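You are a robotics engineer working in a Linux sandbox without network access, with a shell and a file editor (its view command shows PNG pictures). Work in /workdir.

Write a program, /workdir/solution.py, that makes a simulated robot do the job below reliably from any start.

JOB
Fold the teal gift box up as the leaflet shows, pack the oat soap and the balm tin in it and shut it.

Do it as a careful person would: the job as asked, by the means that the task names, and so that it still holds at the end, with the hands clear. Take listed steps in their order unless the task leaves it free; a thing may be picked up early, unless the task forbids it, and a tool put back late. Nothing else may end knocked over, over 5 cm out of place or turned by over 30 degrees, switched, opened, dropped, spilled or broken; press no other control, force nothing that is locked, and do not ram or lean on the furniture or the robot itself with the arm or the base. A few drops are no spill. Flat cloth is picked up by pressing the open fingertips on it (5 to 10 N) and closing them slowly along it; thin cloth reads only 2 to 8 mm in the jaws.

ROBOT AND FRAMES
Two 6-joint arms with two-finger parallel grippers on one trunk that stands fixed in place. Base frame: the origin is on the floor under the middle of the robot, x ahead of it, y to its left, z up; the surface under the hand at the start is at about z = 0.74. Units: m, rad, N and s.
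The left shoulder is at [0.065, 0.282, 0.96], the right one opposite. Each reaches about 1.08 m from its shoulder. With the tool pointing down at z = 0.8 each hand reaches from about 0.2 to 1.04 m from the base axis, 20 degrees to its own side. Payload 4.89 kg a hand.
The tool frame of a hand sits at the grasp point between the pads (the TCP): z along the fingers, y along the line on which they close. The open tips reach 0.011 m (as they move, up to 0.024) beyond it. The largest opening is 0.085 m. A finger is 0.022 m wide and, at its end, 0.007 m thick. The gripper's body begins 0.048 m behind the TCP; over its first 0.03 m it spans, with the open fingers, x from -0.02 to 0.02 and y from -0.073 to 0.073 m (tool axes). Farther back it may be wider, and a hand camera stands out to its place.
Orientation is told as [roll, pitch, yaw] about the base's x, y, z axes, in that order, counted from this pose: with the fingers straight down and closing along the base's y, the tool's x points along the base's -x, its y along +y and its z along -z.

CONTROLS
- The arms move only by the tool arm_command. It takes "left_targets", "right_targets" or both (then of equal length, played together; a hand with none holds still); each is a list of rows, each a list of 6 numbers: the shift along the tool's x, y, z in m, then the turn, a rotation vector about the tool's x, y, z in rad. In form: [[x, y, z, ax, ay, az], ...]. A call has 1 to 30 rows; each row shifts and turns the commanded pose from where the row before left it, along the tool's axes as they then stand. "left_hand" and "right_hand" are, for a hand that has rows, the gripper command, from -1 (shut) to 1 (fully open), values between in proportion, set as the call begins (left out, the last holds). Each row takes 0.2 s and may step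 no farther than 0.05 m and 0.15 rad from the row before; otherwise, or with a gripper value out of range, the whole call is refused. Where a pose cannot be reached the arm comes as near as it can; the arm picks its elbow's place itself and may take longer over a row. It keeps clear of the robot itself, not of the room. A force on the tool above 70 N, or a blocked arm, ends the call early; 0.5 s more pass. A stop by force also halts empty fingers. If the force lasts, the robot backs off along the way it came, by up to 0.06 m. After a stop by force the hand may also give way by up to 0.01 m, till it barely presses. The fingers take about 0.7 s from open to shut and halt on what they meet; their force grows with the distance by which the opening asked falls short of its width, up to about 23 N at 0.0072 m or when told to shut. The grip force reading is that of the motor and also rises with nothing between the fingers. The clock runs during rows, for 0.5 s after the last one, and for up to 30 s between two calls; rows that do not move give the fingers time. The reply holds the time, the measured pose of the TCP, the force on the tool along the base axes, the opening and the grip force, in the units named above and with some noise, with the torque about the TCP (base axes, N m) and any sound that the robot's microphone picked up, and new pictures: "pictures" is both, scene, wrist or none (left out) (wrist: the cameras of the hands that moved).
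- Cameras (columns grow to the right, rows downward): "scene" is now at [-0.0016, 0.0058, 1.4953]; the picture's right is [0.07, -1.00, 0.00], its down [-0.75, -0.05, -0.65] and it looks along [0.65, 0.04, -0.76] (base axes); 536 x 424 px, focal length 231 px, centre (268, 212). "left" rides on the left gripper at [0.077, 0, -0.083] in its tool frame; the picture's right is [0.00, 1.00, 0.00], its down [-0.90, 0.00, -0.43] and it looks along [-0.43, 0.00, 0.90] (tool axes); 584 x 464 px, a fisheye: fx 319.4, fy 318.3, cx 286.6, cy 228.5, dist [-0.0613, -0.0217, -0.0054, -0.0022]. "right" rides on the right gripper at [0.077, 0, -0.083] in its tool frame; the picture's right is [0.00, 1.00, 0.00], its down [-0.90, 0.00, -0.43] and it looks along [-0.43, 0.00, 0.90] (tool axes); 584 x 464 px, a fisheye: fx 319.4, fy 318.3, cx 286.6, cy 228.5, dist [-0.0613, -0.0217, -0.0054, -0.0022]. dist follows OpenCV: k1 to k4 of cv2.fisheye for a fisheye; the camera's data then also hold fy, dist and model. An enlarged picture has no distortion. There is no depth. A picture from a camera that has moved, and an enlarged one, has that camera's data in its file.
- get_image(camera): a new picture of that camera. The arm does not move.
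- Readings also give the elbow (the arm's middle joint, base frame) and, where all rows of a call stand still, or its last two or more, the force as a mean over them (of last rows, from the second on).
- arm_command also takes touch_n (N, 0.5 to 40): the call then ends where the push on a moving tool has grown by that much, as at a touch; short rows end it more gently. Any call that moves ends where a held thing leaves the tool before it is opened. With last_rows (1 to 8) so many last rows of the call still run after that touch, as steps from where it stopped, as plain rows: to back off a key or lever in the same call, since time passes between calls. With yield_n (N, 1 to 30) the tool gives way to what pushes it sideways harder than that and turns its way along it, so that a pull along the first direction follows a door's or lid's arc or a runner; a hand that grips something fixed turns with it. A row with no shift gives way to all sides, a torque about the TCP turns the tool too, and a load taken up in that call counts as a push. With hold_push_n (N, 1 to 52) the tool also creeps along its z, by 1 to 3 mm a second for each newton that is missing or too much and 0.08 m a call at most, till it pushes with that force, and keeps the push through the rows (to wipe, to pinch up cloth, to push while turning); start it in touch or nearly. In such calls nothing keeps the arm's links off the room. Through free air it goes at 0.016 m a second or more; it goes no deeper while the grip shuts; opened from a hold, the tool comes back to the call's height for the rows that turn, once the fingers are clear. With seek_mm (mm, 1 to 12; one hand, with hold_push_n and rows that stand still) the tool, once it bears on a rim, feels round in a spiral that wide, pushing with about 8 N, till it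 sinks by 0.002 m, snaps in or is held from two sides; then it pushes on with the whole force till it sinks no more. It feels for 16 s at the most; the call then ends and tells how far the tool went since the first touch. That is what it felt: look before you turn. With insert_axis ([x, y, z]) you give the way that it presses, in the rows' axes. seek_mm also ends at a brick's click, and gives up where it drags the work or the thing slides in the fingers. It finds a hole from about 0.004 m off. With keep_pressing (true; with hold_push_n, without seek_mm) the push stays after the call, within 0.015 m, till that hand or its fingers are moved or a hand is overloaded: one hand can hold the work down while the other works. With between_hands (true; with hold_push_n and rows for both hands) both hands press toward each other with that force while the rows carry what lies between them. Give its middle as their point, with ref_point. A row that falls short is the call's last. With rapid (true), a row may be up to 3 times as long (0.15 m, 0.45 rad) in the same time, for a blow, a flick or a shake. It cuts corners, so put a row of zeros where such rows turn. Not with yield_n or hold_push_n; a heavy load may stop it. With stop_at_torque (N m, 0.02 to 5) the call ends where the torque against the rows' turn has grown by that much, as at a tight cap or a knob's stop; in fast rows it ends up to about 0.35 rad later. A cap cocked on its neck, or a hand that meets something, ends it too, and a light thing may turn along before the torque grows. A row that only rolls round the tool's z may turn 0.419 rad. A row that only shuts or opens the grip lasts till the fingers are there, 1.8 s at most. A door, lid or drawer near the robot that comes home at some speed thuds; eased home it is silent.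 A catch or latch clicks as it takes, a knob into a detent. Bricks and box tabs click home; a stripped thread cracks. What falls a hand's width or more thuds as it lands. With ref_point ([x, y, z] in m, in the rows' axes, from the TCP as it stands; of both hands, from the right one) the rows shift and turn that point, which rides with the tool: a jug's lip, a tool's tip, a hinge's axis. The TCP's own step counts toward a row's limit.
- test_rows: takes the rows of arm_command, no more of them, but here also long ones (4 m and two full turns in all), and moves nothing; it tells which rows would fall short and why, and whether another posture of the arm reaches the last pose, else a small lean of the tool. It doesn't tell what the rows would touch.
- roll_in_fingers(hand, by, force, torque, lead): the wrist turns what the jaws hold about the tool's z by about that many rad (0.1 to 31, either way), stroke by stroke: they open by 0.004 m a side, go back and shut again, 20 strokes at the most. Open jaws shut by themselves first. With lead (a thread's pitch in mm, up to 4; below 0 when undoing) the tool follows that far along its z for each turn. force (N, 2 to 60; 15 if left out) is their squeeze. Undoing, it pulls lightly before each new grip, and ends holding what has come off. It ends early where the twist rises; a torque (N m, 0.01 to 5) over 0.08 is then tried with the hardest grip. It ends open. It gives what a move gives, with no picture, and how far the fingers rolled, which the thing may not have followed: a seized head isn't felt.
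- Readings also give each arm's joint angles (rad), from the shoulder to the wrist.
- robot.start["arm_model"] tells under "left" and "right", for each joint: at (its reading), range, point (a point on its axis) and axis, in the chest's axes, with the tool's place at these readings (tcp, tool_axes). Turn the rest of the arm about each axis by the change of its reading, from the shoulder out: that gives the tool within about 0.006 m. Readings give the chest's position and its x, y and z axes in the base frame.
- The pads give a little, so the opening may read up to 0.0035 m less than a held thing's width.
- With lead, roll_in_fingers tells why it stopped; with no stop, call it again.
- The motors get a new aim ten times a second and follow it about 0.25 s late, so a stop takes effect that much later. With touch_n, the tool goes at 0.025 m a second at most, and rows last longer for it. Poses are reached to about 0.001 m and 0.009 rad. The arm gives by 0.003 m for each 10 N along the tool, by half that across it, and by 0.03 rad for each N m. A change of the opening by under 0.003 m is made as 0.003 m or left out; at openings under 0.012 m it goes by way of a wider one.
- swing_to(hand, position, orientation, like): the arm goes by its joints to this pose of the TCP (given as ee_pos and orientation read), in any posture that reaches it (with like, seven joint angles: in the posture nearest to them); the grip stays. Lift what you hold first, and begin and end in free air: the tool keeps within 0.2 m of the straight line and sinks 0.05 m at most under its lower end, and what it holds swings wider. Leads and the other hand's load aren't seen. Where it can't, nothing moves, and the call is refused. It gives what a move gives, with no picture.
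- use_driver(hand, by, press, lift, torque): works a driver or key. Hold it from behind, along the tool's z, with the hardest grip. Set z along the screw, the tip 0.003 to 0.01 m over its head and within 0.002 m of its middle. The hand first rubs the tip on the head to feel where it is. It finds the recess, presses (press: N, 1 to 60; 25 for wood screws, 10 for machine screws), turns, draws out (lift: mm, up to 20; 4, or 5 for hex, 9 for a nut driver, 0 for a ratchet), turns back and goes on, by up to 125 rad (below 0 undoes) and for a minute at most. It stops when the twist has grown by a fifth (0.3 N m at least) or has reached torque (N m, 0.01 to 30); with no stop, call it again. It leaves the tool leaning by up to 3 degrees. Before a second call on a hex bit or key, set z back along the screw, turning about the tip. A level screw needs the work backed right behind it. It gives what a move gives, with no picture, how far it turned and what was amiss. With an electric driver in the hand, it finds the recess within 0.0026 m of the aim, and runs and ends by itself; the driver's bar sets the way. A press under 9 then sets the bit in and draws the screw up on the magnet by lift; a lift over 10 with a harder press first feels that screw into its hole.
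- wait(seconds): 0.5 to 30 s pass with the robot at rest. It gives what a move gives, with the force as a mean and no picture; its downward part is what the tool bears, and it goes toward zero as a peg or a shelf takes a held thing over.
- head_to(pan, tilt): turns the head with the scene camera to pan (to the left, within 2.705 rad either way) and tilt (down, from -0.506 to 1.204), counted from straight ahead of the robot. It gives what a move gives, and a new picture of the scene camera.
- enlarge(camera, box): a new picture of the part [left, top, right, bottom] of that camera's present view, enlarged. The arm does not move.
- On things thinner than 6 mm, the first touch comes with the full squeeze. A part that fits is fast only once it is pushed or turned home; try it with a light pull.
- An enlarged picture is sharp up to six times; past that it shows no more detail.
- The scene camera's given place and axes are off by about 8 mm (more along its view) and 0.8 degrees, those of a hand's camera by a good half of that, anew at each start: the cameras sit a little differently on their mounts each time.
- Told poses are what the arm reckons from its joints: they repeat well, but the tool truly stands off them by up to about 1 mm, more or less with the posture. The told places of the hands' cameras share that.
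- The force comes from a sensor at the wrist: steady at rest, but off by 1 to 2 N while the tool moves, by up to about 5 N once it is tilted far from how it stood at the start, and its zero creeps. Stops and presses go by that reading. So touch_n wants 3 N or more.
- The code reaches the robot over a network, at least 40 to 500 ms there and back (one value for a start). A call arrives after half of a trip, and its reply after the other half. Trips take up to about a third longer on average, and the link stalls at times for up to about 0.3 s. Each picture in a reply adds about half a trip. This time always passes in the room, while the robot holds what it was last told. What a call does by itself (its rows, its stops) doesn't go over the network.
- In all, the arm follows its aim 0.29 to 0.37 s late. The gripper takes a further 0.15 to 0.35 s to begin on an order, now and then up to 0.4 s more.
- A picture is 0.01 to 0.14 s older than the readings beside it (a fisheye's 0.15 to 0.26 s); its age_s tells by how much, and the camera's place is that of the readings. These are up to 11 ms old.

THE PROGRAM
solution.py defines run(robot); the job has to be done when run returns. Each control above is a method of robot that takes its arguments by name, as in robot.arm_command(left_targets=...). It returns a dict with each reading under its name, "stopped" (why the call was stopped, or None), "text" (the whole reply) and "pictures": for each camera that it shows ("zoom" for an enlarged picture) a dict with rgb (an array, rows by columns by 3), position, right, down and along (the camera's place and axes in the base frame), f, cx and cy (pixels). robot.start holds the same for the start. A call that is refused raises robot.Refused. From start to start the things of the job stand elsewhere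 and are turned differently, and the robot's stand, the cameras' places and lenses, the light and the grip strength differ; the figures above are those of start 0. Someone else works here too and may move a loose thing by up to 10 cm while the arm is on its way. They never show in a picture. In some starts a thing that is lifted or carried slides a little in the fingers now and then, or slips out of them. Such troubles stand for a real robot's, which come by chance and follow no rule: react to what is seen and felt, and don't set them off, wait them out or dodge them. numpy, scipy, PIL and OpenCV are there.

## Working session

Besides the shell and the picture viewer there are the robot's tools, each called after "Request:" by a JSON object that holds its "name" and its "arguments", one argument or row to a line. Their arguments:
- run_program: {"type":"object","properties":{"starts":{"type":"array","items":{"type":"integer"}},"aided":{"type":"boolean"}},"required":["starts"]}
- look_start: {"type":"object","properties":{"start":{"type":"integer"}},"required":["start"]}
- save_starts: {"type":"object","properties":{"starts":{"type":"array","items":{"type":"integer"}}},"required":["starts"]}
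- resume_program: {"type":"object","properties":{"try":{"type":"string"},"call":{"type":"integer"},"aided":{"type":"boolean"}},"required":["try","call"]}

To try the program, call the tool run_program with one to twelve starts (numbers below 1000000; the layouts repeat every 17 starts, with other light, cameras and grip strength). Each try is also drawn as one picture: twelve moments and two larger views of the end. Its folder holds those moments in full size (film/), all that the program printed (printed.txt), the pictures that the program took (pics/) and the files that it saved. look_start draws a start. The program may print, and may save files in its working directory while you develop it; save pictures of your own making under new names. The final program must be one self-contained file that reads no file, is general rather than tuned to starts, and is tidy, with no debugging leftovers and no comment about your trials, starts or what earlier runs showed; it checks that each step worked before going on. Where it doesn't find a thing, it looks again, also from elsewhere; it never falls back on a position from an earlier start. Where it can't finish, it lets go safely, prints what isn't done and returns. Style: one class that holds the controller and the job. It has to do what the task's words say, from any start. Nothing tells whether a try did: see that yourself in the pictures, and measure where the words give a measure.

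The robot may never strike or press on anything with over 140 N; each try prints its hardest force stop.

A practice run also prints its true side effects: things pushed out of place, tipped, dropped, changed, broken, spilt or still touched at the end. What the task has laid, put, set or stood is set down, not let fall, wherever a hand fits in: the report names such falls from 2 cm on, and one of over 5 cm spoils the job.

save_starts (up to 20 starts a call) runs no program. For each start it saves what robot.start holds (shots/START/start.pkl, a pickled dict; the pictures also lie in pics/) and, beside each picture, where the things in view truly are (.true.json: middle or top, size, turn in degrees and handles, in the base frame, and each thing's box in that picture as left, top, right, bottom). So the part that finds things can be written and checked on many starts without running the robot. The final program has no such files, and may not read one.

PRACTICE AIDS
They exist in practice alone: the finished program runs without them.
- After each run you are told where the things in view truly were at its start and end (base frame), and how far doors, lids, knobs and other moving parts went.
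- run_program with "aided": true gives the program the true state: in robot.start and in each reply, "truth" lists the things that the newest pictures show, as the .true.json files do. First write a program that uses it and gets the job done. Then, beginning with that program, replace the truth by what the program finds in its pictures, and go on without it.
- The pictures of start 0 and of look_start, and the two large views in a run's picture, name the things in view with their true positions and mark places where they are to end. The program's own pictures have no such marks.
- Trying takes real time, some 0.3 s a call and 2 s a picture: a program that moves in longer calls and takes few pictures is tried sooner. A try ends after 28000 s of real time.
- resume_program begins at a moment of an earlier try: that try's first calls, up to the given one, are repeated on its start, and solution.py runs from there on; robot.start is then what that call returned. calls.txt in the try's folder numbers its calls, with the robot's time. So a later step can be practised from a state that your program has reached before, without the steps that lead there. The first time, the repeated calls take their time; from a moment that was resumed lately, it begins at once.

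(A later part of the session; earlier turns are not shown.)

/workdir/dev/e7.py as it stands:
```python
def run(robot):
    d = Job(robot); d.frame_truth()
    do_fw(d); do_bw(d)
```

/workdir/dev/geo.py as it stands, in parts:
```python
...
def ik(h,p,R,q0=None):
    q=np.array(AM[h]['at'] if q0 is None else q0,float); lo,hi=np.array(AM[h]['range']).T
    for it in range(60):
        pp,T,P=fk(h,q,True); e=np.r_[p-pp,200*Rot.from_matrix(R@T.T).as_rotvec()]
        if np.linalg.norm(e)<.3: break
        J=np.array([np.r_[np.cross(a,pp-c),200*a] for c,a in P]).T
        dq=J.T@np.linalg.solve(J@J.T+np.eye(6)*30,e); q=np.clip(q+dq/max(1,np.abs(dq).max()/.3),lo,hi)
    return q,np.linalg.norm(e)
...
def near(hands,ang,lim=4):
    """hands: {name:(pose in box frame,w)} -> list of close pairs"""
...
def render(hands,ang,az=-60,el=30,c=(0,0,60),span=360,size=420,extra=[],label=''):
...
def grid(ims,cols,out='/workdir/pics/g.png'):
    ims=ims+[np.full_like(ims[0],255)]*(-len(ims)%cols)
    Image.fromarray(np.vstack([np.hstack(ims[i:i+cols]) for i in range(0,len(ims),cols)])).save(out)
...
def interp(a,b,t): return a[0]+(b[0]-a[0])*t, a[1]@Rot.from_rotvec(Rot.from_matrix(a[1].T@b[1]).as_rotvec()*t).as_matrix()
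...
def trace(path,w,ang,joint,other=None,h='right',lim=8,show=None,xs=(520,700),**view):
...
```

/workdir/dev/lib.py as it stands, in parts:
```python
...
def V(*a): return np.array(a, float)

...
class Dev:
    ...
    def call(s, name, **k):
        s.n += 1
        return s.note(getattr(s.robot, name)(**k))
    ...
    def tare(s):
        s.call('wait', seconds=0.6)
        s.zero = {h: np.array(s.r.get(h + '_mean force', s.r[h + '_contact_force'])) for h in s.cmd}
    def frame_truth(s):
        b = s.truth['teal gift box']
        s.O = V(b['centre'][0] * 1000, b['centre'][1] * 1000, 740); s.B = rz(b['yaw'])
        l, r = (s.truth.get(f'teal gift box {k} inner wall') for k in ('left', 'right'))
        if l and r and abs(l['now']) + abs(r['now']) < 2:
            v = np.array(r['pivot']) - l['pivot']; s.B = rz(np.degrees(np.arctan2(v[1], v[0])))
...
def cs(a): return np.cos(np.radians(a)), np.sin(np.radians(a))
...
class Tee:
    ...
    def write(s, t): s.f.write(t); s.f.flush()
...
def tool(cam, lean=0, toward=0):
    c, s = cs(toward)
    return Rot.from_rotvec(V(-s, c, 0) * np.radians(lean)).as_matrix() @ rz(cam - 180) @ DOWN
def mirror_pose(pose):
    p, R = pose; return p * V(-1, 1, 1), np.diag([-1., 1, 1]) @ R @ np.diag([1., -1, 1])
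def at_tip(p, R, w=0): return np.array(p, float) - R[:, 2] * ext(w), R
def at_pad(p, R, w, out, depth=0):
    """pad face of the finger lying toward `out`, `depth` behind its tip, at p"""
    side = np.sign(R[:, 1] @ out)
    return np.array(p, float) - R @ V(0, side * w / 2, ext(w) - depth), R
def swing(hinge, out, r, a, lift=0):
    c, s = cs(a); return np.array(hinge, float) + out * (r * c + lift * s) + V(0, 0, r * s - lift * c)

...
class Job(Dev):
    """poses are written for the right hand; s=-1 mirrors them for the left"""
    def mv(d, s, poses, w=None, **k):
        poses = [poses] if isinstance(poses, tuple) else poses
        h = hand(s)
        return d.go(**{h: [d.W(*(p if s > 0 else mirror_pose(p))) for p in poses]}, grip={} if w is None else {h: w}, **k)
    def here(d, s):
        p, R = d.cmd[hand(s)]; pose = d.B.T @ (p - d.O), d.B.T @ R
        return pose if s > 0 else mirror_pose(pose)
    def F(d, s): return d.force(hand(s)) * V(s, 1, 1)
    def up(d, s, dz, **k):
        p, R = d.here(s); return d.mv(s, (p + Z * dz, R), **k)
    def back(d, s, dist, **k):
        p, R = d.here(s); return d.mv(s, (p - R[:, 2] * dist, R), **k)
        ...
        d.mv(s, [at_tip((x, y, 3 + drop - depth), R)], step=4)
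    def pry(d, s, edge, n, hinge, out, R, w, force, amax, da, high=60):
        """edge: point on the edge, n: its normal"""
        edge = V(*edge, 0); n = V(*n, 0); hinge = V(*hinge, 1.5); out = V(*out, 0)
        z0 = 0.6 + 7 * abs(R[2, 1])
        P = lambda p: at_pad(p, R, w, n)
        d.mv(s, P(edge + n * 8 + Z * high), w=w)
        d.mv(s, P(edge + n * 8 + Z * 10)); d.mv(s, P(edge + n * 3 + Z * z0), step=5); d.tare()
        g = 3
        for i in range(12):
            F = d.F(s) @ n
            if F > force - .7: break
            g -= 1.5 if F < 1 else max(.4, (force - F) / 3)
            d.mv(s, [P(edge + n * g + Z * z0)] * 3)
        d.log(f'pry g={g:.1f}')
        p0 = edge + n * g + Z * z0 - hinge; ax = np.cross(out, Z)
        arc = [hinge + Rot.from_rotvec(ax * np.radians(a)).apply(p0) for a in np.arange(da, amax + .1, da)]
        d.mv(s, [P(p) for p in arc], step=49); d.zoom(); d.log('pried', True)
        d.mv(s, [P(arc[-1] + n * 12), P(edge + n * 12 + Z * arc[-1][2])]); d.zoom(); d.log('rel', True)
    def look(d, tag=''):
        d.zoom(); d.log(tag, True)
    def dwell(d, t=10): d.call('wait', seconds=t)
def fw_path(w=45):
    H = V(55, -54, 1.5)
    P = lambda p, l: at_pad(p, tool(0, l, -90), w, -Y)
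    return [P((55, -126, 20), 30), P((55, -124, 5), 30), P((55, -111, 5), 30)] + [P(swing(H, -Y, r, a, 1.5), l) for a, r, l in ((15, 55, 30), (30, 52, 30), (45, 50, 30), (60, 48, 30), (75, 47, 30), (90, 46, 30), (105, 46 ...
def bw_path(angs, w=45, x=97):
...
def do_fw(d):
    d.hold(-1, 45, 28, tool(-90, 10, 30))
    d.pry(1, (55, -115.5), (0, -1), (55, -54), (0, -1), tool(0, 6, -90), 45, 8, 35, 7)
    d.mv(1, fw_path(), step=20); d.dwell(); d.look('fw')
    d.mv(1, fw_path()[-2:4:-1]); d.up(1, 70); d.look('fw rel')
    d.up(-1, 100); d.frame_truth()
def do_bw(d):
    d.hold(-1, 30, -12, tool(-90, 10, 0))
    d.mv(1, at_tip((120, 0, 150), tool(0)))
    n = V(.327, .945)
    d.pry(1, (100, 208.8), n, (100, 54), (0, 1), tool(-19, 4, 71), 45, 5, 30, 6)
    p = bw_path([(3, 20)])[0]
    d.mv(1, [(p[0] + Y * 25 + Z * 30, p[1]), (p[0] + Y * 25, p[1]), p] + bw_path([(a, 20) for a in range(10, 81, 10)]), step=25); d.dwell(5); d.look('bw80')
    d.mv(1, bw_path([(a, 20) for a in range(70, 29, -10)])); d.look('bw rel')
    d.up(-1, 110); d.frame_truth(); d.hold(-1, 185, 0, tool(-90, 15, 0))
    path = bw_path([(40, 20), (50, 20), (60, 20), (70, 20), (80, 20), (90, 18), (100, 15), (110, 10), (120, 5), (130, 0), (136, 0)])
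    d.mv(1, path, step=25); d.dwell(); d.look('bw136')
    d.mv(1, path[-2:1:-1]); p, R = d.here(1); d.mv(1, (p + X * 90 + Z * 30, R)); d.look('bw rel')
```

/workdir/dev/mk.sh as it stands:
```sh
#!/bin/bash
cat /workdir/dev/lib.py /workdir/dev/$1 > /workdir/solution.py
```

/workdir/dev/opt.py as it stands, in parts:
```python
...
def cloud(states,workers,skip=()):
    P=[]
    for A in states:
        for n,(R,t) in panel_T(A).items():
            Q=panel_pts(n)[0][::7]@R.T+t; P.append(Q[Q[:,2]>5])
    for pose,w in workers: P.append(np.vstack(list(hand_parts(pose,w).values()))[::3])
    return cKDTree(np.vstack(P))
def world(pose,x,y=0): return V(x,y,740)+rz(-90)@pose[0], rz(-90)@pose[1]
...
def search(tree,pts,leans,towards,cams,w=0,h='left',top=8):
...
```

```bash
cd /workdir/dev; python3 - <<'EOF'
s=open('lib.py').read()
a=s.index("    def pry(d"); b=s.index("    def look(d")
s=s[:a]+'''    def pry(d, s, edge, n, hinge, out, cam, force, amax, da, high=60, w=60, lean=6):
        """edge: point on the edge, n: its normal"""
        edge = V(*edge, 0); n = V(*n, 0); hinge = V(*hinge, 1.5); ax = np.cross(V(*out, 0), Z)
        R = tool(cam, lean, np.degrees(np.arctan2(n[1], n[0]))); P = lambda g, z: at_pad(edge + n * g + Z * z, R, w, n)
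        d.mv(s, P(9, high), w=w)
        d.mv(s, [P(9, 10), P(9, 4), P(9, 2)]); d.tare(); z = 2
        while z > -4 and d.F(s)[2] < 2.5:
            z -= 1; d.mv(s, [P(9, z)] * 3)
        z += d.F(s)[2] / 4.5 + .3
        d.mv(s, [P(7, z)] * 3); F0 = d.F(s) @ n; g = 1; F = 0
        while F < 1.5 and g > -8:
            g -= 2; d.mv(s, [P(g, z)] * 3); F = d.F(s) @ n - F0
        g -= max(0, force - F) / 1.4
        p0 = edge + n * g + Z * z
        arc = [hinge + Rot.from_rotvec(ax * np.radians(a)).apply(p0 - hinge) for a in np.arange(0, amax + .1, da)]
        d.mv(s, [at_pad(p, R, w, n) for p in [p0] + arc], step=49); d.look(f'pried z={z:.1f} g={g:.1f} F={F:.1f}')
        d.mv(s, [at_pad(arc[-1] + n * 12, R, w, n), P(12, arc[-1][2])]); d.look('rel')
'''+s[b:]
s=s.replace("d.hold(-1, 45, 28, tool(-90, 10, 30))","d.hold(-1, 0, 28, tool(0, 20, 30), depth=10)")
s=s.replace("d.pry(1, (55, -115.5), (0, -1), (55, -54), (0, -1), tool(0, 6, -90), 45, 8, 35, 7)","d.pry(1, (25, -115.5), (0, -1), (25, -54), (0, -1), 0, 8, 36, 9)")
s=s.replace("d.mv(1, fw_path(), step=20)","d.mv(1, fw_path(), w=45, step=20)")
s=s.replace("d.pry(1, (100, 208.8), n, (100, 54), (0, 1), tool(-19, 4, 71), 45, 5, 30, 6)","d.pry(1, (100, 208.8), n, (100, 54), (0, 1), -19, 5, 36, 6)")
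s=s.replace("for a in range(10, 81, 10)]), step=25)","for a in range(10, 81, 10)]), w=45, step=25)")
s=s.replace("H = V(55, -54, 1.5)","H = V(65, -54, 1.5)").replace("P((55, -126, 20), 30), P((55, -124, 5), 30), P((55, -111, 5), 30)","P((65, -128, 25), 30), P((65, -124, 4.5), 30), P((65, -111, 4.5), 30)")
s=s.replace("d.hold(-1, 30, -12, tool(-90, 10, 0))","d.hold(-1, 20, -12, tool(-90, 10, 0), depth=10)")
open('lib.py','w').write(s)
EOF
cat > o3.py <<'EOF'
from geo import *
hold=(mirror_pose(at_tip((0,28,3),tool(0,20,30))),0)
ims=trace(fw_path()[8:],45,dict(FW=80),'FW',hold,lim=8)
trace([at_pad((25,-54-61*cs(a)[0],61*cs(a)[1]),tool(0,6,-90),60,-Y) for a in (0,36)],60,{},None,hold,lim=1)
EOF
python3 o3.py; ./mk.sh e7.py
```

```text
0 90 r.pad+:FW=-0  q7=-1.0
1 105 r.pad+:FW=-0  q7=-1.1
2 120 r.pad+:FW=0  q7=-1.1
3 130 r.pad+:FW=-0  q7=-1.1
4 138 r.pad+:FW=-0  q7=-1.1
0 None r.pad+:table=-1 r.pad+:FW=-1  q7=-1.0
1 None knuck-:otherhand=25  q7=-1.0
```

Request:
{"name": "run_program", "arguments": {
  "starts": [13],
  "aided": true
}}

```text
start 13: the program ran to its end; ended at 114 s after 52 calls; force stops 0; side effects: gift box left inner is still touched; picture: runs/017_start13/film.png
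truly, at the start (base frame, m): teal gift box middle [0.625, -0.059, 0.741], turned -86.0 degrees; oat soap middle [0.769, 0.23, 0.749], turned -104.0 degrees; teal gift box inside top [0.629, -0.059, 0.743], turned -86.0 degrees; balm tin middle [0.658, -0.347, 0.749], turned -82.0 degrees; teal gift box left inner wall middle [0.61, 0.134, 0.741], turned to 0.0 degrees (shut 90.0, open 0.0); teal gift box right inner wall middle [0.64, -0.253, 0.741], turned to 0.0 degrees (shut 90.0, open 0.0); teal gift box left wall top middle [0.612, 0.1, 0.741], turned to 0.0 degrees (shut 90.0, open 0.0); teal gift box right wall top middle [0.637, -0.219, 0.741], turned to 0.0 degrees (shut 90.0, open 0.0); teal gift box left outer wall middle [0.615, 0.065, 0.741], turned to -0.0 degrees (shut 90.0, open 0.0); teal gift box left back ear middle [0.7, 0.061, 0.741], turned to 0.0 degrees (shut 90.0, open 0.0); teal gift box right outer wall middle [0.634, -0.184, 0.741], turned to -0.0 degrees (shut 90.0, open 0.0); teal gift box right front ear middle [0.55, -0.179, 0.741], turned to -0.0 degrees (shut 90.0, open 0.0); teal gift box left front ear middle [0.532, 0.048, 0.741], turned to -0.0 degrees (shut 90.0, open 0.0); teal gift box right back ear middle [0.717, -0.166, 0.741], turned to 0.0 degrees (shut 90.0, open 0.0); teal gift box left lid wing middle [0.786, 0.059, 0.741], turned to 0.0 degrees (shut 90.0, open 0.0); teal gift box right lid wing middle [0.802, -0.151, 0.741], turned to 0.0 degrees (shut 90.0, open 0.0)
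truly, at the end (base frame, m): teal gift box middle [0.623, -0.059, 0.741], turned -86.0 degrees; oat soap middle [0.769, 0.23, 0.749], turned -104.0 degrees; teal gift box inside top [0.627, -0.059, 0.743], turned -86.0 degrees; balm tin middle [0.658, -0.347, 0.749], turned -82.0 degrees; teal gift box left inner wall middle [0.61, 0.135, 0.741], turned to 0.2 degrees (shut 90.0, open 0.0); teal gift box left wall top middle [0.612, 0.1, 0.741], turned to -0.2 degrees (shut 90.0, open 0.0); teal gift box left outer wall middle [0.614, 0.066, 0.742], turned to 0.0 degrees (shut 90.0, open 0.0); teal gift box left front ear middle [0.555, 0.05, 0.771], turned to 0.0 degrees (shut 90.0, open 0.0); teal gift box left back ear middle [0.678, 0.059, 0.77], turned to 0.0 degrees (shut 90.0, open 0.0); teal gift box right lid wing middle [0.715, -0.158, 0.853], turned to 1.2 degrees (shut 90.0, open 0.0); teal gift box left lid wing middle [0.702, 0.052, 0.853], turned to -0.0 degrees (shut 90.0, open 0.0); teal gift box right back ear middle [0.693, -0.168, 0.77], turned to 0.0 degrees (shut 90.0, open 0.0); teal gift box tuck flap middle [0.73, -0.052, 0.93], turned to 0.3 degrees (shut 90.0, open 0.0); teal gift box front wall middle [0.562, -0.063, 0.772], turned to 77.7 degrees (shut 90.0, open 0.0); teal gift box back wall middle [0.686, -0.055, 0.772], turned to 73.3 degrees (shut 90.0, open 0.0); teal gift box lid middle [0.709, -0.053, 0.852], turned to 1.1 degrees (shut 90.0, open 0.0)
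truly, parts that move: teal gift box left inner wall turns from 90 (shut) to 0 (open) degrees: 0 at the start, 0 to 0.2 on the way, 0.2 at the end; teal gift box right inner wall turns from 90 (shut) to 0 (open) degrees: 0 at the start, 0 to 0 on the way, 0 at the end; teal gift box left wall top turns from 90 (shut) to 0 (open) degrees: 0 at the start, -0.2 to 0 on the way, -0.2 at the end; teal gift box right wall top turns from 90 (shut) to 0 (open) degrees: 0 at the start, 0 to 0 on the way, -0 at the end; teal gift box left outer wall turns from 90 (shut) to 0 (open) degrees: -0 at the start, -0.1 to -0 on the way, 0 at the end; teal gift box left back ear turns from 90 (shut) to 0 (open) degrees: 0 at the start, 0 to 0 on the way, 0 at the end; teal gift box right outer wall turns from 90 (shut) to 0 (open) degrees: -0 at the start, -0 to 0.1 on the way, 0.1 at the end; teal gift box right front ear turns from 90 (shut) to 0 (open) degrees: -0 at the start, -0 to -0 on the way, 0 at the end
[13] pried z=0.2 g=-5.0 F=2.4: L(-7,34,28) F(-1.1,3.2,-1.2) w0 R(26,-76,54) F(1.3,-7.4,-1.8) w62   FW=31 |(0,2,1) y-85 t0
[15] rel: L(-7,34,28) F(-1.4,3.3,-1.8) w0 R(25,-99,56) F(-0.1,0.8,-0.7) w60   FW=10 |(0,2,1) y-85 t0
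[18] fw: L(-7,34,28) F(-0.5,4.5,-1.6) w0 R(64,-12,65) F(-1.4,-1.1,3.6) w46   FW=132 |(0,3,1) y-85 t0
[21] fw rel: L(-7,34,28) F(-0.4,4.5,-1.9) w0 R(64,-81,135) F(-0.5,0.1,0.1) w45   FW=78 |(0,3,1) y-85 t0
[35] pried z=0.9 g=-2.8 F=2.4: L(-24,-12,26) F(0.0,0.4,0.0) w0 R(90,153,112) F(3.5,4.6,0.1) w61   BW=26 FW=78 lid=14 RLW=4 |(0,0,1) y-85 t0
[37] rel: L(-24,-12,26) F(-0.0,-0.2,-0.1) w0 R(94,194,112) F(-0.8,-0.4,-0.5) w60   BW=6 FW=78 lid=-2 RLW=1 |(0,0,1) y-85 t0
[40] bw80: L(-24,-13,26) F(-0.8,-1.6,0.7) w0 R(104,68,171) F(-0.3,2.3,-0.6) w46   BW=73 FW=78 lid=8 RLW=1 |(-0,-3,1) y-86 t0
[42] bw rel: L(-24,-13,26) F(-0.4,-1.5,0.9) w0 R(104,167,100) F(0.3,0.2,-0.1) w45   BW=36 FW=78 lid=1 RLW=1 |(-0,-3,1) y-86 t0
[49] bw136: L(-191,-0,26) F(3.5,1.7,-4.4) w0 R(103,-71,124) F(-0.2,0.2,1.0) w45   FW=78 lid=6 RLW=4 |(-0,-1,2) y-86 t0
[52] bw rel: L(-191,-0,26) F(2.6,2.1,-4.3) w0 R(195,115,183) F(-0.5,-0.7,-0.6) w45   BW=73 FW=78 lid=1 RLW=1 |(-0,-1,2) y-86 t0
```

```bash
cd /workdir/dev; cat >> lib.py <<'EOF'
def ear_path(k, emax=152):   # k=-1 front, +1 back
    out = []
    for e in (-22, 0, 25, 50, 75, 100, 120, 137, emax):
        c, n = cs(e); r = 33
        if k > 0:
            toward = np.interp(e, [0, 75, 150], [10, -25, -60]); R = tool(toward - np.interp(e, [0, 150], [0, 30]), np.interp(e, [0, 75, 150], [45, 35, 20]), toward)
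        else:
            R = tool(-90, 12, -20)
        nrm = V(n, k * c, 0); z = 27
        off = 1.5 + 11 * abs(nrm @ R[:, 0]) * .8 + 13 * abs(nrm @ R[:, 1])
        out.append(at_tip(V(90 + r * c, k * (54 + 4.5 - r * n), z) + nrm * off, R))
    return out
def side_path():
    H0 = V(93.3, -3, 1.5); H1 = V(90, -3, 64.5); T = lambda l: tool(-90, l, 0)
    def upper(p, l, w):
        R = T(l); return at_pad(V(*p) + R[:, 1] * np.sign(R[0, 1]) * 7, R, w, -X)
    A = [upper((240, -3, 25), 35, 0), upper((236, -3, 9.5), 35, 0), upper((216, -3, 9.5), 35, 0)]
    A += [upper(swing(H0, X, r, a, 1.5), l, 0) for a, r, l in ((12, 118, 38), (25, 114, 42), (40, 110, 46), (55, 108, 50), (65, 108, 50))]
    B = [upper(swing(H0, X, 108, a, 1.5), 50, 45) for a in (65, 78, 90)]
    B += [upper(swing(H1, X, 44, 90 + t, 3), 50, 45) for t in (20, 40)]
    B += [at_pad((95.3, -3, z), T(l), 45, X) for z, l in ((57, 48), (55, 36), (52, 24), (46, 12), (38, 5), (32, 2))]
    return A, B
EOF
cat > o3.py <<'EOF'
from opt import *
A=dict(FW=82,BW=80,lid=1)
hold=(mirror_pose(at_tip((40,-8,3),tool(0,15,0))),0)
ims=trace(ear_path(1),0,A,'RBE',hold,show=[0,4,8],az=-50,el=45,lim=8)
A['RBE']=90
ims+=trace(ear_path(-1),0,A,'RFE',hold,show=[8],az=-50,el=45,lim=8)
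A.update(RFE=90,LFE=90,LBE=90,LOW=90,LWT=90,LIW=90)
a,b=side_path()
for i,p in enumerate(a): print(i,near({'r':(p,0),'l':hold},A,6))
for i,p in enumerate(b):
    T=[0,0,0,20,40,50,65,80,98,115,128][i]; S=dict(A,ROW=[65,78,90][min(i,2)],RWT=T/2,RIW=T/2)
    print(i,near({'r':(p,45),'l':hold},S,6),[ik('right',*world(p,x))[1]<1 for x in (520,700)])
    if i in (2,5,8,10): ims.append(render({'r':(p,45),'l':hold},S,az=-90,el=8,c=(60,0,90)))
grid(ims,4)
EOF
python3 o3.py | sed 's/l.pad.:base=[-0-9]*//g; s/l.pad.:table=[-0-9]*//g; s/l.back.:base=[-0-9]*//g'
```

```text
0 None l.coup-:FW=6  q7=-1.8
1 1 r.pad+:RBE=5 r.back+:RBE=-0 l.coup-:FW=6  q7=-1.9
2 24 r.pad+:RBE=4 r.back+:RBE=-0 l.coup-:FW=6  q7=-1.5
3 47 r.pad+:RBE=2 r.back+:RBE=-0 l.coup-:FW=6  q7=-1.1
4 70 r.pad+:RBE=1 r.back+:RBE=-0 r.pad-:RBE=7 l.coup-:FW=6  q7=-0.7
5 95 r.pad+:RBE=0 r.back+:RBE=1 r.pad-:RBE=5 l.coup-:FW=6  q7=-0.3
6 116 r.pad+:RBE=0 r.back+:RBE=2 r.pad-:RBE=5 l.coup-:FW=6  q7=-0.0
7 134 r.pad+:RBE=0 r.back+:RBE=3 r.pad-:RBE=4 l.coup-:FW=6  q7=0.2
8 150 r.pad+:RBE=0 r.back+:RBE=3 r.pad-:RBE=3 l.coup-:FW=6  q7=0.4
0 None l.coup-:FW=6  q7=0.3
1 6 r.pad+:RFE=0 r.back+:RFE=3 r.pad-:RFE=1 r.back-:RFE=6 l.coup-:FW=6  q7=0.3
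2 23 r.pad+:RFE=0 r.back+:RFE=1 r.pad-:RFE=3 l.coup-:FW=6  q7=0.3
3 46 r.pad+:RFE=1 r.back+:RFE=-0 r.pad-:RFE=6 l.coup-:FW=6  q7=0.3
4 72 r.pad+:RFE=3 r.back+:RFE=-0 l.coup-:FW=6  q7=0.3
5 97 r.pad+:RFE=4 r.back+:RFE=0 r.knuck+:RFE=7 l.coup-:FW=6  q7=0.3
6 117 r.pad+:RFE=2 r.back+:RFE=-0 r.knuck+:RFE=6 l.coup-:FW=6  q7=0.3
7 135 r.pad+:RFE=1 r.back+:RFE=0 r.knuck+:RFE=6 r.pad-:RFE=5 l.coup-:FW=6  q7=0.4
8 152 r.pad+:RFE=-0 r.back+:RFE=1 r.knuck+:RFE=6 r.pad-:RFE=3 r.knuck-:RFE=7 l.coup-:FW=6  q7=0.4
0      
1 r.pad+:table=5 r.pad-:table=1 r.back-:table=4      
2 r.pad+:table=5 r.pad+:RIW=2 r.pad-:table=1 r.pad-:RIW=1 r.back-:table=4      
3      
4      
5      
6      
7      
0 r.pad+:RIW=-0 r.back+:RIW=-1       [np.True_, np.True_]
1 r.pad+:RIW=-0 r.back+:RIW=-0       [np.True_, np.True_]
2 r.pad+:RIW=-0 r.back+:RIW=2       [np.True_, np.True_]
3 r.pad+:RIW=-1 r.back+:RIW=2       [np.True_, np.True_]
4 r.pad+:RIW=-1 r.back+:RIW=4 r.pad-:ROW=3 r.pad-:RWT=5       [np.True_, np.True_]
5 r.pad+:RIW=-1 r.back+:RIW=5 r.pad-:ROW=0       [np.True_, np.True_]
6 r.pad+:RIW=-1 r.back+:RIW=4 r.pad-:RFE=5 r.pad-:ROW=0       [np.True_, np.True_]
7 r.pad+:RIW=-1 r.back+:RIW=2 r.pad-:RFE=4 r.pad-:ROW=0       [np.True_, np.True_]
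8 r.pad+:RIW=-1 r.back+:RIW=-1 r.pad-:RFE=4 r.pad-:ROW=0 r.pad-:RWT=5       [np.True_, np.True_]
9 r.pad+:RIW=-1 r.back+:RIW=0 r.pad-:RFE=4 r.pad-:RBE=6 r.pad-:ROW=0 r.pad-:RWT=4       [np.True_, np.True_]
10 r.pad+:RIW=-1 r.back+:RIW=4 r.pad-:RFE=4 r.pad-:RBE=5 r.pad-:ROW=1 r.pad-:RWT=3       coup+:otherhand=23 [np.True_, np.True_]
```

View /workdir/pics/g.png

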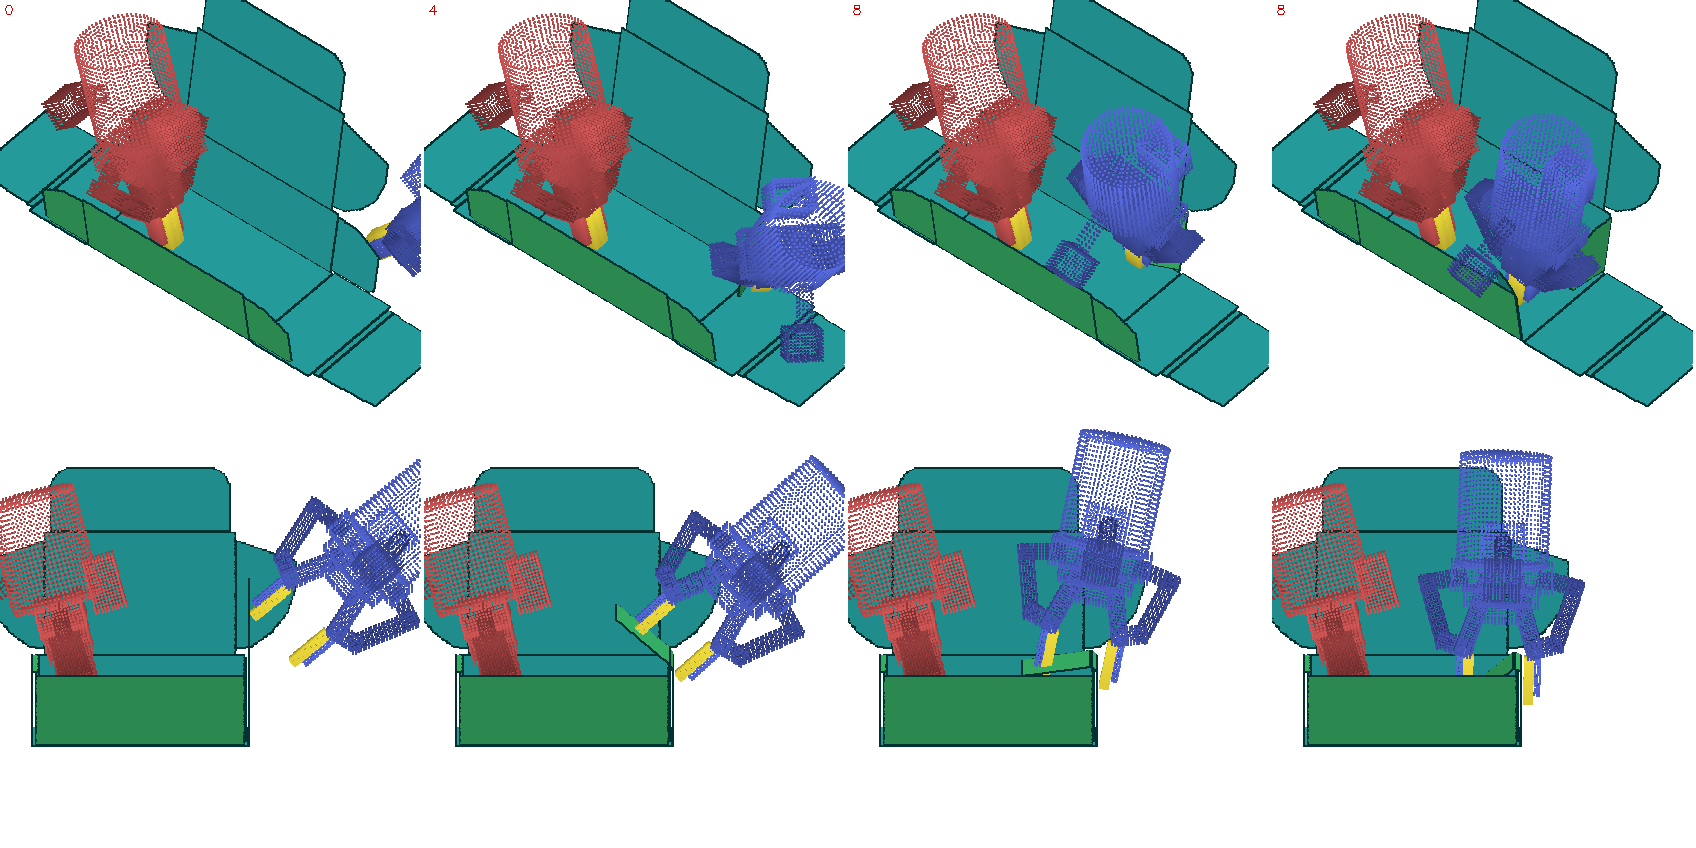

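```bash
cd /workdir/dev; cat > o4.py <<'EOF'
from opt import *
A=dict(lid=1,RFE=90,RBE=90,LFE=90,LBE=90,LOW=90,LWT=90,LIW=90)
a,b=side_path()
tr=cloud([dict(A,FW=88,BW=88),dict(A,FW=80,BW=80)],[(p,0) for p in ear_path(1)[6:]+ear_path(-1)[6:]]+[(p,45) for p in b[8:]])
search(tr,[(x,y) for x in (-25,-35,-45) for y in (-5,5,15)],(5,10,15,20),(180,-150,-120),(-90,-110,-130,-150,180),top=8)
EOF
python3 o4.py
```

```text
(np.float64(5.4), (-35, -5), 5, -150, -130) [ 0.5  0.6  0.   1.9  2.6  1.5 -0.2] [ 0.3  0.8  0.   1.5  2.3  1.5 -0.4]
(np.float64(5.2), (-25, 5), 10, -150, -130) [ 0.4  0.6  0.   2.   2.7  1.5 -0.3] [ 0.3  0.8  0.   1.5  2.4  1.5 -0.4]
(np.float64(4.6), (-35, 5), 10, -120, -130) [ 0.5  0.6  0.   2.   2.7  1.6 -0.2] [ 0.3  0.8  0.   1.5  2.5  1.5 -0.3]
(np.float64(3.5), (-35, -5), 5, 180, -130) [ 0.4  0.6  0.   1.9  2.5  1.5 -0.3] [ 0.3  0.8  0.   1.4  2.3  1.5 -0.4]
(np.float64(2.9), (-35, 5), 5, -120, -130) [ 0.5  0.6  0.   1.9  2.6  1.6 -0.2] [ 0.4  0.8  0.   1.4  2.3  1.6 -0.3]
(np.float64(3.1), (-35, 15), 10, -120, -130) [ 0.5  0.6  0.   2.   2.7  1.6 -0.2] [ 0.3  0.8  0.   1.5  2.5  1.5 -0.4]
(np.float64(2.7), (-25, -5), 10, 180, -130) [ 0.4  0.6  0.   1.9  2.6  1.4 -0.3] [ 0.3  0.8  0.   1.4  2.3  1.4 -0.4]
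(np.float64(2.6), (-35, -5), 10, -120, -130) [ 0.5  0.6  0.   2.   2.8  1.6 -0.2] [ 0.4  0.8  0.   1.5  2.5  1.5 -0.3]
```

```bash
cd /workdir/dev; cat >> lib.py <<'EOF'
HOLD = tool(-50, 8, -30)
def do_ears(d, s):
    for k in (1, -1):
        path = ear_path(k); p, R = path[0]
        d.mv(s, [(p + X * 90 + Z * 90, R), (p + X * 45 + Z * 20, R) if k > 0 else (p + Z * 60, R)], w=0)
        d.mv(s, path, step=20); d.dwell(8); d.look(f'ear{k}')
        d.mv(s, path[-2:2:-1]); d.back(s, 70); d.look('rel')
def do_side(d, s):
    d.pry(s, (223.5, 0), (1, 0), (110, 0), (1, 0), -90, 4, 42, 7, high=100)
    A, B = side_path()
    d.mv(s, [(A[0][0] + Z * 40, A[0][1])] * 3, w=0)
    d.mv(s, A, step=20); d.look('A')
    d.mv(s, [B[0]] * 3 + B[1:5], w=45, step=15); d.look('B4')
    d.mv(s, B[5:8], step=15); d.look('B7')
    d.mv(s, B[8:], step=15); d.look('B10')
    for w in (34, 23, 12, 0):
        d.mv(s, [at_pad((95.3, -3, 30), tool(-90), max(w, 10), X)] * 4, w=w); d.look(f'w{w}')
    d.mv(s, [d.here(s)] * 4, w=40); d.look('open')
    d.up(s, 80); d.look('up')
EOF
cat > e10.py <<'EOF'
def run(robot):
    d = Job(robot); d.call('get_image',camera='scene'); d.frame_truth()
    d.up(-1,110); d.hold(-1,30,0,HOLD,depth=10); d.look('hold')
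    do_ears(d,1)
    do_side(d,1)
EOF
./mk.sh e10.py
```

```text
(no output)
```

Request:
{"name": "resume_program", "arguments": {
  "try": "017_start13",
  "call": 52,
  "aided": true
}}

```text
start 13: the program ran to its end; ended at 211 s after 53 calls; force stops 0; side effects: gift box is still touched; picture: runs/018_start13/film.png
truly, at the start (base frame, m): teal gift box middle [0.625, -0.059, 0.741], turned -86.0 degrees; oat soap middle [0.769, 0.23, 0.749], turned -104.0 degrees; teal gift box inside top [0.629, -0.059, 0.743], turned -86.0 degrees; balm tin middle [0.658, -0.347, 0.749], turned -82.0 degrees; teal gift box left inner wall middle [0.61, 0.134, 0.741], turned to 0.0 degrees (shut 90.0, open 0.0); teal gift box right inner wall middle [0.64, -0.253, 0.741], turned to 0.0 degrees (shut 90.0, open 0.0); teal gift box left wall top middle [0.612, 0.1, 0.741], turned to 0.0 degrees (shut 90.0, open 0.0); teal gift box right wall top middle [0.637, -0.219, 0.741], turned to 0.0 degrees (shut 90.0, open 0.0); teal gift box left outer wall middle [0.615, 0.065, 0.741], turned to -0.0 degrees (shut 90.0, open 0.0); teal gift box left back ear middle [0.7, 0.061, 0.741], turned to 0.0 degrees (shut 90.0, open 0.0); teal gift box right outer wall middle [0.634, -0.184, 0.741], turned to -0.0 degrees (shut 90.0, open 0.0); teal gift box right front ear middle [0.55, -0.179, 0.741], turned to -0.0 degrees (shut 90.0, open 0.0); teal gift box left front ear middle [0.532, 0.048, 0.741], turned to -0.0 degrees (shut 90.0, open 0.0); teal gift box right back ear middle [0.717, -0.166, 0.741], turned to 0.0 degrees (shut 90.0, open 0.0); teal gift box left lid wing middle [0.786, 0.059, 0.741], turned to 0.0 degrees (shut 90.0, open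 0.0); teal gift box right lid wing middle [0.802, -0.151, 0.741], turned to 0.0 degrees (shut 90.0, open 0.0)
truly, at the end (base frame, m): teal gift box middle [0.624, -0.059, 0.741], turned -86.0 degrees; oat soap middle [0.769, 0.23, 0.749], turned -104.0 degrees; teal gift box inside top [0.628, -0.059, 0.743], turned -86.0 degrees; balm tin middle [0.658, -0.347, 0.749], turned -82.0 degrees; teal gift box front wall middle [0.561, -0.064, 0.771], turned to 72.4 degrees (shut 90.0, open 0.0); teal gift box back wall middle [0.689, -0.055, 0.771], turned to 69.6 degrees (shut 90.0, open 0.0); teal gift box left outer wall middle [0.615, 0.065, 0.742], turned to 0.0 degrees (shut 90.0, open 0.0); teal gift box right lid wing middle [0.724, -0.158, 0.85], turned to 1.2 degrees (shut 90.0, open 0.0); teal gift box left front ear middle [0.553, 0.05, 0.77], turned to 0.0 degrees (shut 90.0, open 0.0); teal gift box right front ear middle [0.59, -0.153, 0.777], turned to 86.6 degrees (shut 90.0, open 0.0); teal gift box left back ear middle [0.681, 0.059, 0.77], turned to 0.0 degrees (shut 90.0, open 0.0); teal gift box right back ear middle [0.673, -0.149, 0.778], turned to 83.1 degrees (shut 90.0, open 0.0); teal gift box lid middle [0.717, -0.053, 0.85], turned to 1.0 degrees (shut 90.0, open 0.0); teal gift box left wall top middle [0.613, 0.1, 0.742], turned to -0.2 degrees (shut 90.0, open 0.0); teal gift box right outer wall middle [0.633, -0.184, 0.742], turned to 1.3 degrees (shut 90.0, open 0.0); teal gift box left lid wing middle [0.71, 0.052, 0.85], turned to -0.0 degrees (shut 90.0, open 0.0)
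truly, parts that move: teal gift box left inner wall turns from 90 (shut) to 0 (open) degrees: 0 at the start, 0 to 0.2 on the way, 0.2 at the end; teal gift box right inner wall turns from 90 (shut) to 0 (open) degrees: 0 at the start, -0.8 to 0 on the way, -0.8 at the end; teal gift box left wall top turns from 90 (shut) to 0 (open) degrees: 0 at the start, -0.2 to 0 on the way, -0.2 at the end; teal gift box right wall top turns from 90 (shut) to 0 (open) degrees: 0 at the start, 0 to 0.9 on the way, 0.9 at the end; teal gift box left outer wall turns from 90 (shut) to 0 (open) degrees: -0 at the start, -0.1 to -0 on the way, 0 at the end; teal gift box left back ear turns from 90 (shut) to 0 (open) degrees: 0 at the start, 0 to 0 on the way, 0 at the end; teal gift box right outer wall turns from 90 (shut) to 0 (open) degrees: -0 at the start, -0 to 1.5 on the way, 1.3 at the end; teal gift box right front ear turns from 90 (shut) to 0 (open) degrees: -0 at the start, -0 to 146.8 on the way, 86.6 at the end
[6] hold: L(-33,-1,28) F(-4.1,-7.4,34.0) w0 R(192,119,184) F(-0.4,-1.1,0.8) w45   BW=73 FW=78 lid=1 RLW=1 |(0,0,1) y-86 t0
[10] ear1: L(-33,-1,28) F(-3.7,-7.3,33.8) w0 R(73,22,50) F(-0.0,-0.4,1.2) w0   BW=70 FW=78 lid=1 RBE=140 RLW=1 |(0,0,1) y-86 t0
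[13] rel: L(-33,-1,28) F(-4.0,-6.5,33.3) w0 R(180,29,100) F(-1.7,0.9,1.4) w0   BW=70 FW=78 lid=1 RBE=83 RLW=1 |(0,0,1) y-86 t0
[17] ear-1: L(-33,-0,28) F(-3.6,-5.6,33.5) w0 R(74,-31,50) F(0.5,1.5,0.7) w0   BW=70 FW=74 lid=1 RBE=83 RFE=146 |(0,1,1) y-86 t0
[20] rel: L(-32,-0,28) F(-3.8,-5.4,33.1) w0 R(143,-52,120) F(-1.1,0.4,0.7) w0   BW=70 FW=73 lid=1 RBE=83 RFE=87 |(0,1,1) y-86 t0
[30] pried z=0.1 g=-2.2 F=2.3: L(-32,-0,28) F(0.1,-0.0,-0.2) w0 R(165,-1,96) F(0.3,0.3,-1.4) w60   BW=70 FW=73 lid=1 RBE=83 RFE=86 RIW=-1 RLW=1 ROW=2 RWT=1 |(0,1,1) y-86 t0
[32] rel: L(-32,-0,28) F(0.2,0.5,0.4) w0 R(207,-1,97) F(-0.3,0.5,-0.1) w60   BW=70 FW=73 lid=1 RBE=83 RFE=86 RIW=-1 ROW=2 RWT=1 |(0,1,1) y-86 t0
[35] A: L(-32,0,28) F(0.6,0.6,-0.7) w0 R(163,-4,109) F(-0.7,0.7,0.9) w0   BW=70 FW=73 lid=1 RBE=83 RFE=86 RIW=-1 RLW=1 ROW=1 RWT=1 |(0,1,1) y-86 t0
[37] B4: L(-32,0,28) F(0.8,0.8,-0.1) w0 R(100,-4,91) F(-1.8,0.7,0.5) w45   BW=70 FW=73 lid=1 RBE=83 RFE=86 RIW=-1 RLW=1 ROW=1 RWT=1 |(0,1,1) y-86 t0
[39] B7: L(-32,0,28) F(0.9,0.6,-0.7) w0 R(84,-4,81) F(0.1,0.6,0.7) w45   BW=70 FW=73 lid=1 RBE=83 RFE=86 RLW=1 ROW=1 RWT=1 |(0,1,1) y-86 t0
[41] B10: L(-32,0,28) F(1.6,1.0,0.0) w0 R(74,-4,54) F(-0.6,-0.6,-0.2) w45   BW=70 FW=73 lid=1 RBE=83 RFE=86 RLW=1 ROW=1 RWT=1 |(0,1,1) y-86 t0
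[43] w34: L(-32,0,28) F(0.6,0.7,-0.1) w0 R(78,-4,53) F(-0.2,-0.0,-0.5) w34   BW=70 FW=73 lid=1 RBE=83 RFE=87 RIW=-1 RLW=1 ROW=1 RWT=1 |(0,1,1) y-86 t0
[45] w23: L(-32,0,28) F(0.6,0.8,-0.1) w0 R(84,-4,54) F(-0.7,0.0,-1.0) w23   BW=70 FW=73 lid=1 RBE=83 RFE=87 RIW=-1 RLW=1 ROW=1 RWT=1 |(0,1,1) y-86 t0
[47] w12: L(-32,0,28) F(0.7,0.9,-0.2) w0 R(89,-4,54) F(-0.6,-0.4,-0.7) w12   BW=70 FW=73 lid=1 RBE=83 RFE=87 RIW=-1 RLW=1 ROW=1 RWT=1 |(0,1,1) y-86 t0
[49] w0: L(-32,0,28) F(0.8,0.9,-0.2) w0 R(90,-4,53) F(-1.2,0.3,-0.9) w3   BW=70 FW=73 lid=1 RBE=83 RFE=90 RIW=-1 RLW=1 ROW=1 RWT=1 |(0,1,1) y-86 t0
[51] open: L(-32,-0,28) F(0.8,0.9,-0.2) w0 R(90,-4,54) F(-0.9,0.2,-1.0) w40   BW=70 FW=72 lid=1 RBE=83 RFE=87 RIW=-1 RLW=1 ROW=1 RWT=1 |(0,1,1) y-86 t0
[53] up: L(-32,-0,28) F(0.5,1.4,-0.7) w0 R(91,-4,133) F(-0.2,-0.1,-0.5) w40   BW=70 FW=72 lid=1 RBE=83 RFE=87 RLW=1 ROW=1 |(0,1,1) y-86 t0
```

```bash
cd /workdir/dev; sed -n '50,54p;70,74p' ../runs/018_start13/calls.txt; sed -i 's/d.pry(s, (223.5, 0), (1, 0), (110, 0), (1, 0), -90, 4, 42, 7, high=100)/d.pry(s, (223.5, 0), (1, 0), (160, 0), (1, 0), -90, 7, 60, 12, high=100)/' lib.py
cat > e10.py <<'EOF'
def run(robot):
    d = Job(robot); d.call('get_image',camera='scene'); d.frame_truth()
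    do_side(d,1)
EOF
./mk.sh e10.py
```

```text
50 111.7 s arm_command
51 113.2 s arm_command
52 113.5 s enlarge
53 114.0 s get_image
54 115.6 s arm_command
70 164.1 s arm_command
71 165.4 s arm_command
72 165.7 s enlarge
73 168.2 s arm_command
74 170.1 s arm_command
```

Request:
{"name": "resume_program", "arguments": {
  "try": "018_start13",
  "call": 72,
  "aided": true
}}

```text
start 13: the program ran to its end; ended at 212 s after 33 calls; force stops 0; side effects: gift box is still touched; picture: runs/019_start13/film.png
truly, at the start (base frame, m): teal gift box middle [0.625, -0.059, 0.741], turned -86.0 degrees; oat soap middle [0.769, 0.23, 0.749], turned -104.0 degrees; teal gift box inside top [0.629, -0.059, 0.743], turned -86.0 degrees; balm tin middle [0.658, -0.347, 0.749], turned -82.0 degrees; teal gift box left inner wall middle [0.61, 0.134, 0.741], turned to 0.0 degrees (shut 90.0, open 0.0); teal gift box right inner wall middle [0.64, -0.253, 0.741], turned to 0.0 degrees (shut 90.0, open 0.0); teal gift box left wall top middle [0.612, 0.1, 0.741], turned to 0.0 degrees (shut 90.0, open 0.0); teal gift box right wall top middle [0.637, -0.219, 0.741], turned to 0.0 degrees (shut 90.0, open 0.0); teal gift box left outer wall middle [0.615, 0.065, 0.741], turned to -0.0 degrees (shut 90.0, open 0.0); teal gift box left back ear middle [0.7, 0.061, 0.741], turned to 0.0 degrees (shut 90.0, open 0.0); teal gift box right outer wall middle [0.634, -0.184, 0.741], turned to -0.0 degrees (shut 90.0, open 0.0); teal gift box right front ear middle [0.55, -0.179, 0.741], turned to -0.0 degrees (shut 90.0, open 0.0); teal gift box left front ear middle [0.532, 0.048, 0.741], turned to -0.0 degrees (shut 90.0, open 0.0); teal gift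 box right back ear middle [0.717, -0.166, 0.741], turned to 0.0 degrees (shut 90.0, open 0.0); teal gift box left lid wing middle [0.786, 0.059, 0.741], turned to 0.0 degrees (shut 90.0, open 0.0); teal gift box right lid wing middle [0.802, -0.151, 0.741], turned to 0.0 degrees (shut 90.0, open 0.0)
truly, at the end (base frame, m): teal gift box middle [0.624, -0.062, 0.741], turned -86.0 degrees; oat soap middle [0.769, 0.23, 0.749], turned -104.0 degrees; teal gift box inside top [0.628, -0.061, 0.743], turned -86.0 degrees; balm tin middle [0.658, -0.347, 0.749], turned -82.0 degrees; teal gift box right inner wall middle [0.632, -0.174, 0.817], turned to 70.2 degrees (shut 90.0, open 0.0); teal gift box front wall middle [0.562, -0.066, 0.771], turned to 73.2 degrees (shut 90.0, open 0.0); teal gift box back wall middle [0.69, -0.057, 0.771], turned to 69.2 degrees (shut 90.0, open 0.0); teal gift box right wall top middle [0.634, -0.196, 0.794], turned to 16.6 degrees (shut 90.0, open 0.0); teal gift box left outer wall middle [0.616, 0.063, 0.742], turned to 0.0 degrees (shut 90.0, open 0.0); teal gift box left front ear middle [0.554, 0.048, 0.77], turned to 0.0 degrees (shut 90.0, open 0.0); teal gift box right lid wing middle [0.725, -0.16, 0.85], turned to 1.2 degrees (shut 90.0, open 0.0); teal gift box right front ear middle [0.591, -0.155, 0.777], turned to 86.5 degrees (shut 90.0, open 0.0); teal gift box left back ear middle [0.681, 0.056, 0.77], turned to 0.0 degrees (shut 90.0, open 0.0); teal gift box right back ear middle [0.673, -0.151, 0.778], turned to 83.2 degrees (shut 90.0, open 0.0); teal gift box right outer wall middle [0.632, -0.175, 0.766], turned to 50.7 degrees (shut 90.0, open 0.0); teal gift box left wall top middle [0.613, 0.098, 0.742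], turned to -0.2 degrees (shut 90.0, open 0.0)
truly, parts that move: teal gift box left inner wall turns from 90 (shut) to 0 (open) degrees: 0 at the start, 0 to 0.2 on the way, 0.2 at the end; teal gift box right inner wall turns from 90 (shut) to 0 (open) degrees: 0 at the start, 0 to 123.4 on the way, 70.2 at the end; teal gift box left wall top turns from 90 (shut) to 0 (open) degrees: 0 at the start, -0.2 to 0 on the way, -0.2 at the end; teal gift box right wall top turns from 90 (shut) to 0 (open) degrees: 0 at the start, 0 to 34.5 on the way, 16.6 at the end; teal gift box left outer wall turns from 90 (shut) to 0 (open) degrees: -0 at the start, -0 to -0 on the way, 0 at the end; teal gift box left back ear turns from 90 (shut) to 0 (open) degrees: 0 at the start, 0 to 0 on the way, 0 at the end; teal gift box right outer wall turns from 90 (shut) to 0 (open) degrees: -0 at the start, -0 to 93.7 on the way, 50.7 at the end; teal gift box right front ear turns from 90 (shut) to 0 (open) degrees: -0 at the start, -0 to 146.8 on the way, 86.5 at the end
[10] pried z=1.0 g=-1.6 F=6.2: L(-33,-1,27) F(0.6,0.8,-0.7) w0 R(163,-0,78) F(4.2,-1.4,3.7) w61   BW=70 FW=73 lid=1 RBE=83 RFE=87 RIW=49 RLW=1 RWT=13 |(0,0,1) y-86 t0
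[12] rel: L(-33,-1,27) F(-0.5,0.3,0.2) w0 R(206,-0,76) F(-0.5,-0.5,-0.9) w60   BW=70 FW=73 lid=1 RBE=83 RFE=86 RIW=21 |(0,0,1) y-86 t0
[15] A: L(-33,-1,27) F(0.7,0.9,-0.5) w0 R(162,-3,108) F(0.6,0.4,0.9) w0   BW=70 FW=73 lid=1 RBE=83 RFE=86 RIW=40 RLW=1 ROW=45 RWT=10 |(0,0,1) y-86 t0
[17] B4: L(-33,-1,27) F(0.6,0.8,0.0) w0 R(98,-3,92) F(-0.8,0.1,2.2) w46   BW=70 FW=73 lid=1 RBE=89 RFE=89 RIW=42 RLW=1 ROW=88 RWT=11 |(0,0,1) y-86 t0
[19] B7: L(-33,-1,27) F(0.8,0.8,-0.6) w0 R(83,-3,82) F(1.3,0.9,2.1) w45   BW=70 FW=73 lid=1 RBE=100 RFE=102 RIW=71 RLW=1 ROW=94 RWT=16 |(0,0,1) y-86 t0
[21] B10: L(-33,-1,27) F(1.0,0.7,0.4) w0 R(72,-3,55) F(1.8,-0.1,0.9) w46   BW=70 FW=73 lid=1 RBE=96 RFE=98 RIW=116 RLW=1 ROW=92 RWT=14 |(0,0,1) y-86 t0
[23] w34: L(-33,-1,27) F(0.6,1.0,-0.2) w0 R(77,-3,55) F(0.2,-0.6,2.6) w38   BW=69 FW=73 RBE=90 RFE=90 RIW=123 RLW=1 ROW=90 RWT=16 |(0,0,1) y-86 t0
[25] w23: L(-33,-1,27) F(1.0,1.0,-0.2) w0 R(80,-3,55) F(-8.5,-0.0,2.2) w31   BW=69 FW=73 RBE=89 RFE=89 RIW=119 RLW=1 ROW=90 RWT=28 |(0,0,1) y-86 t0
[27] w12: L(-32,-1,28) F(3.8,1.7,-0.6) w0 R(83,-3,55) F(-14.1,-0.3,2.2) w30   BW=69 FW=73 RBE=89 RFE=89 RIW=117 RLW=1 ROW=90 RWT=32 |(2,-0,1) y-86 t0
[29] w0: L(-31,-1,28) F(4.2,1.9,-0.9) w0 R(84,-3,55) F(-14.2,-1.4,1.8) w29   BW=69 FW=73 RBE=89 RFE=89 RIW=115 RLW=1 ROW=90 RWT=34 |(2,-0,1) y-86 t0
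[31] open: L(-31,-1,28) F(4.4,2.0,-0.7) w0 R(84,-3,56) F(-1.3,-0.2,0.8) w41   BW=69 FW=73 RBE=89 RFE=89 RIW=112 RLW=1 ROW=89 RWT=29 |(3,-0,1) y-86 t0
[33] up: L(-31,-1,28) F(4.3,2.3,-1.4) w0 R(89,-3,134) F(-0.4,-0.8,-0.3) w40   BW=69 FW=73 RBE=83 RFE=86 RIW=70 RLW=1 ROW=51 RWT=17 |(3,-0,1) y-86 t0
```

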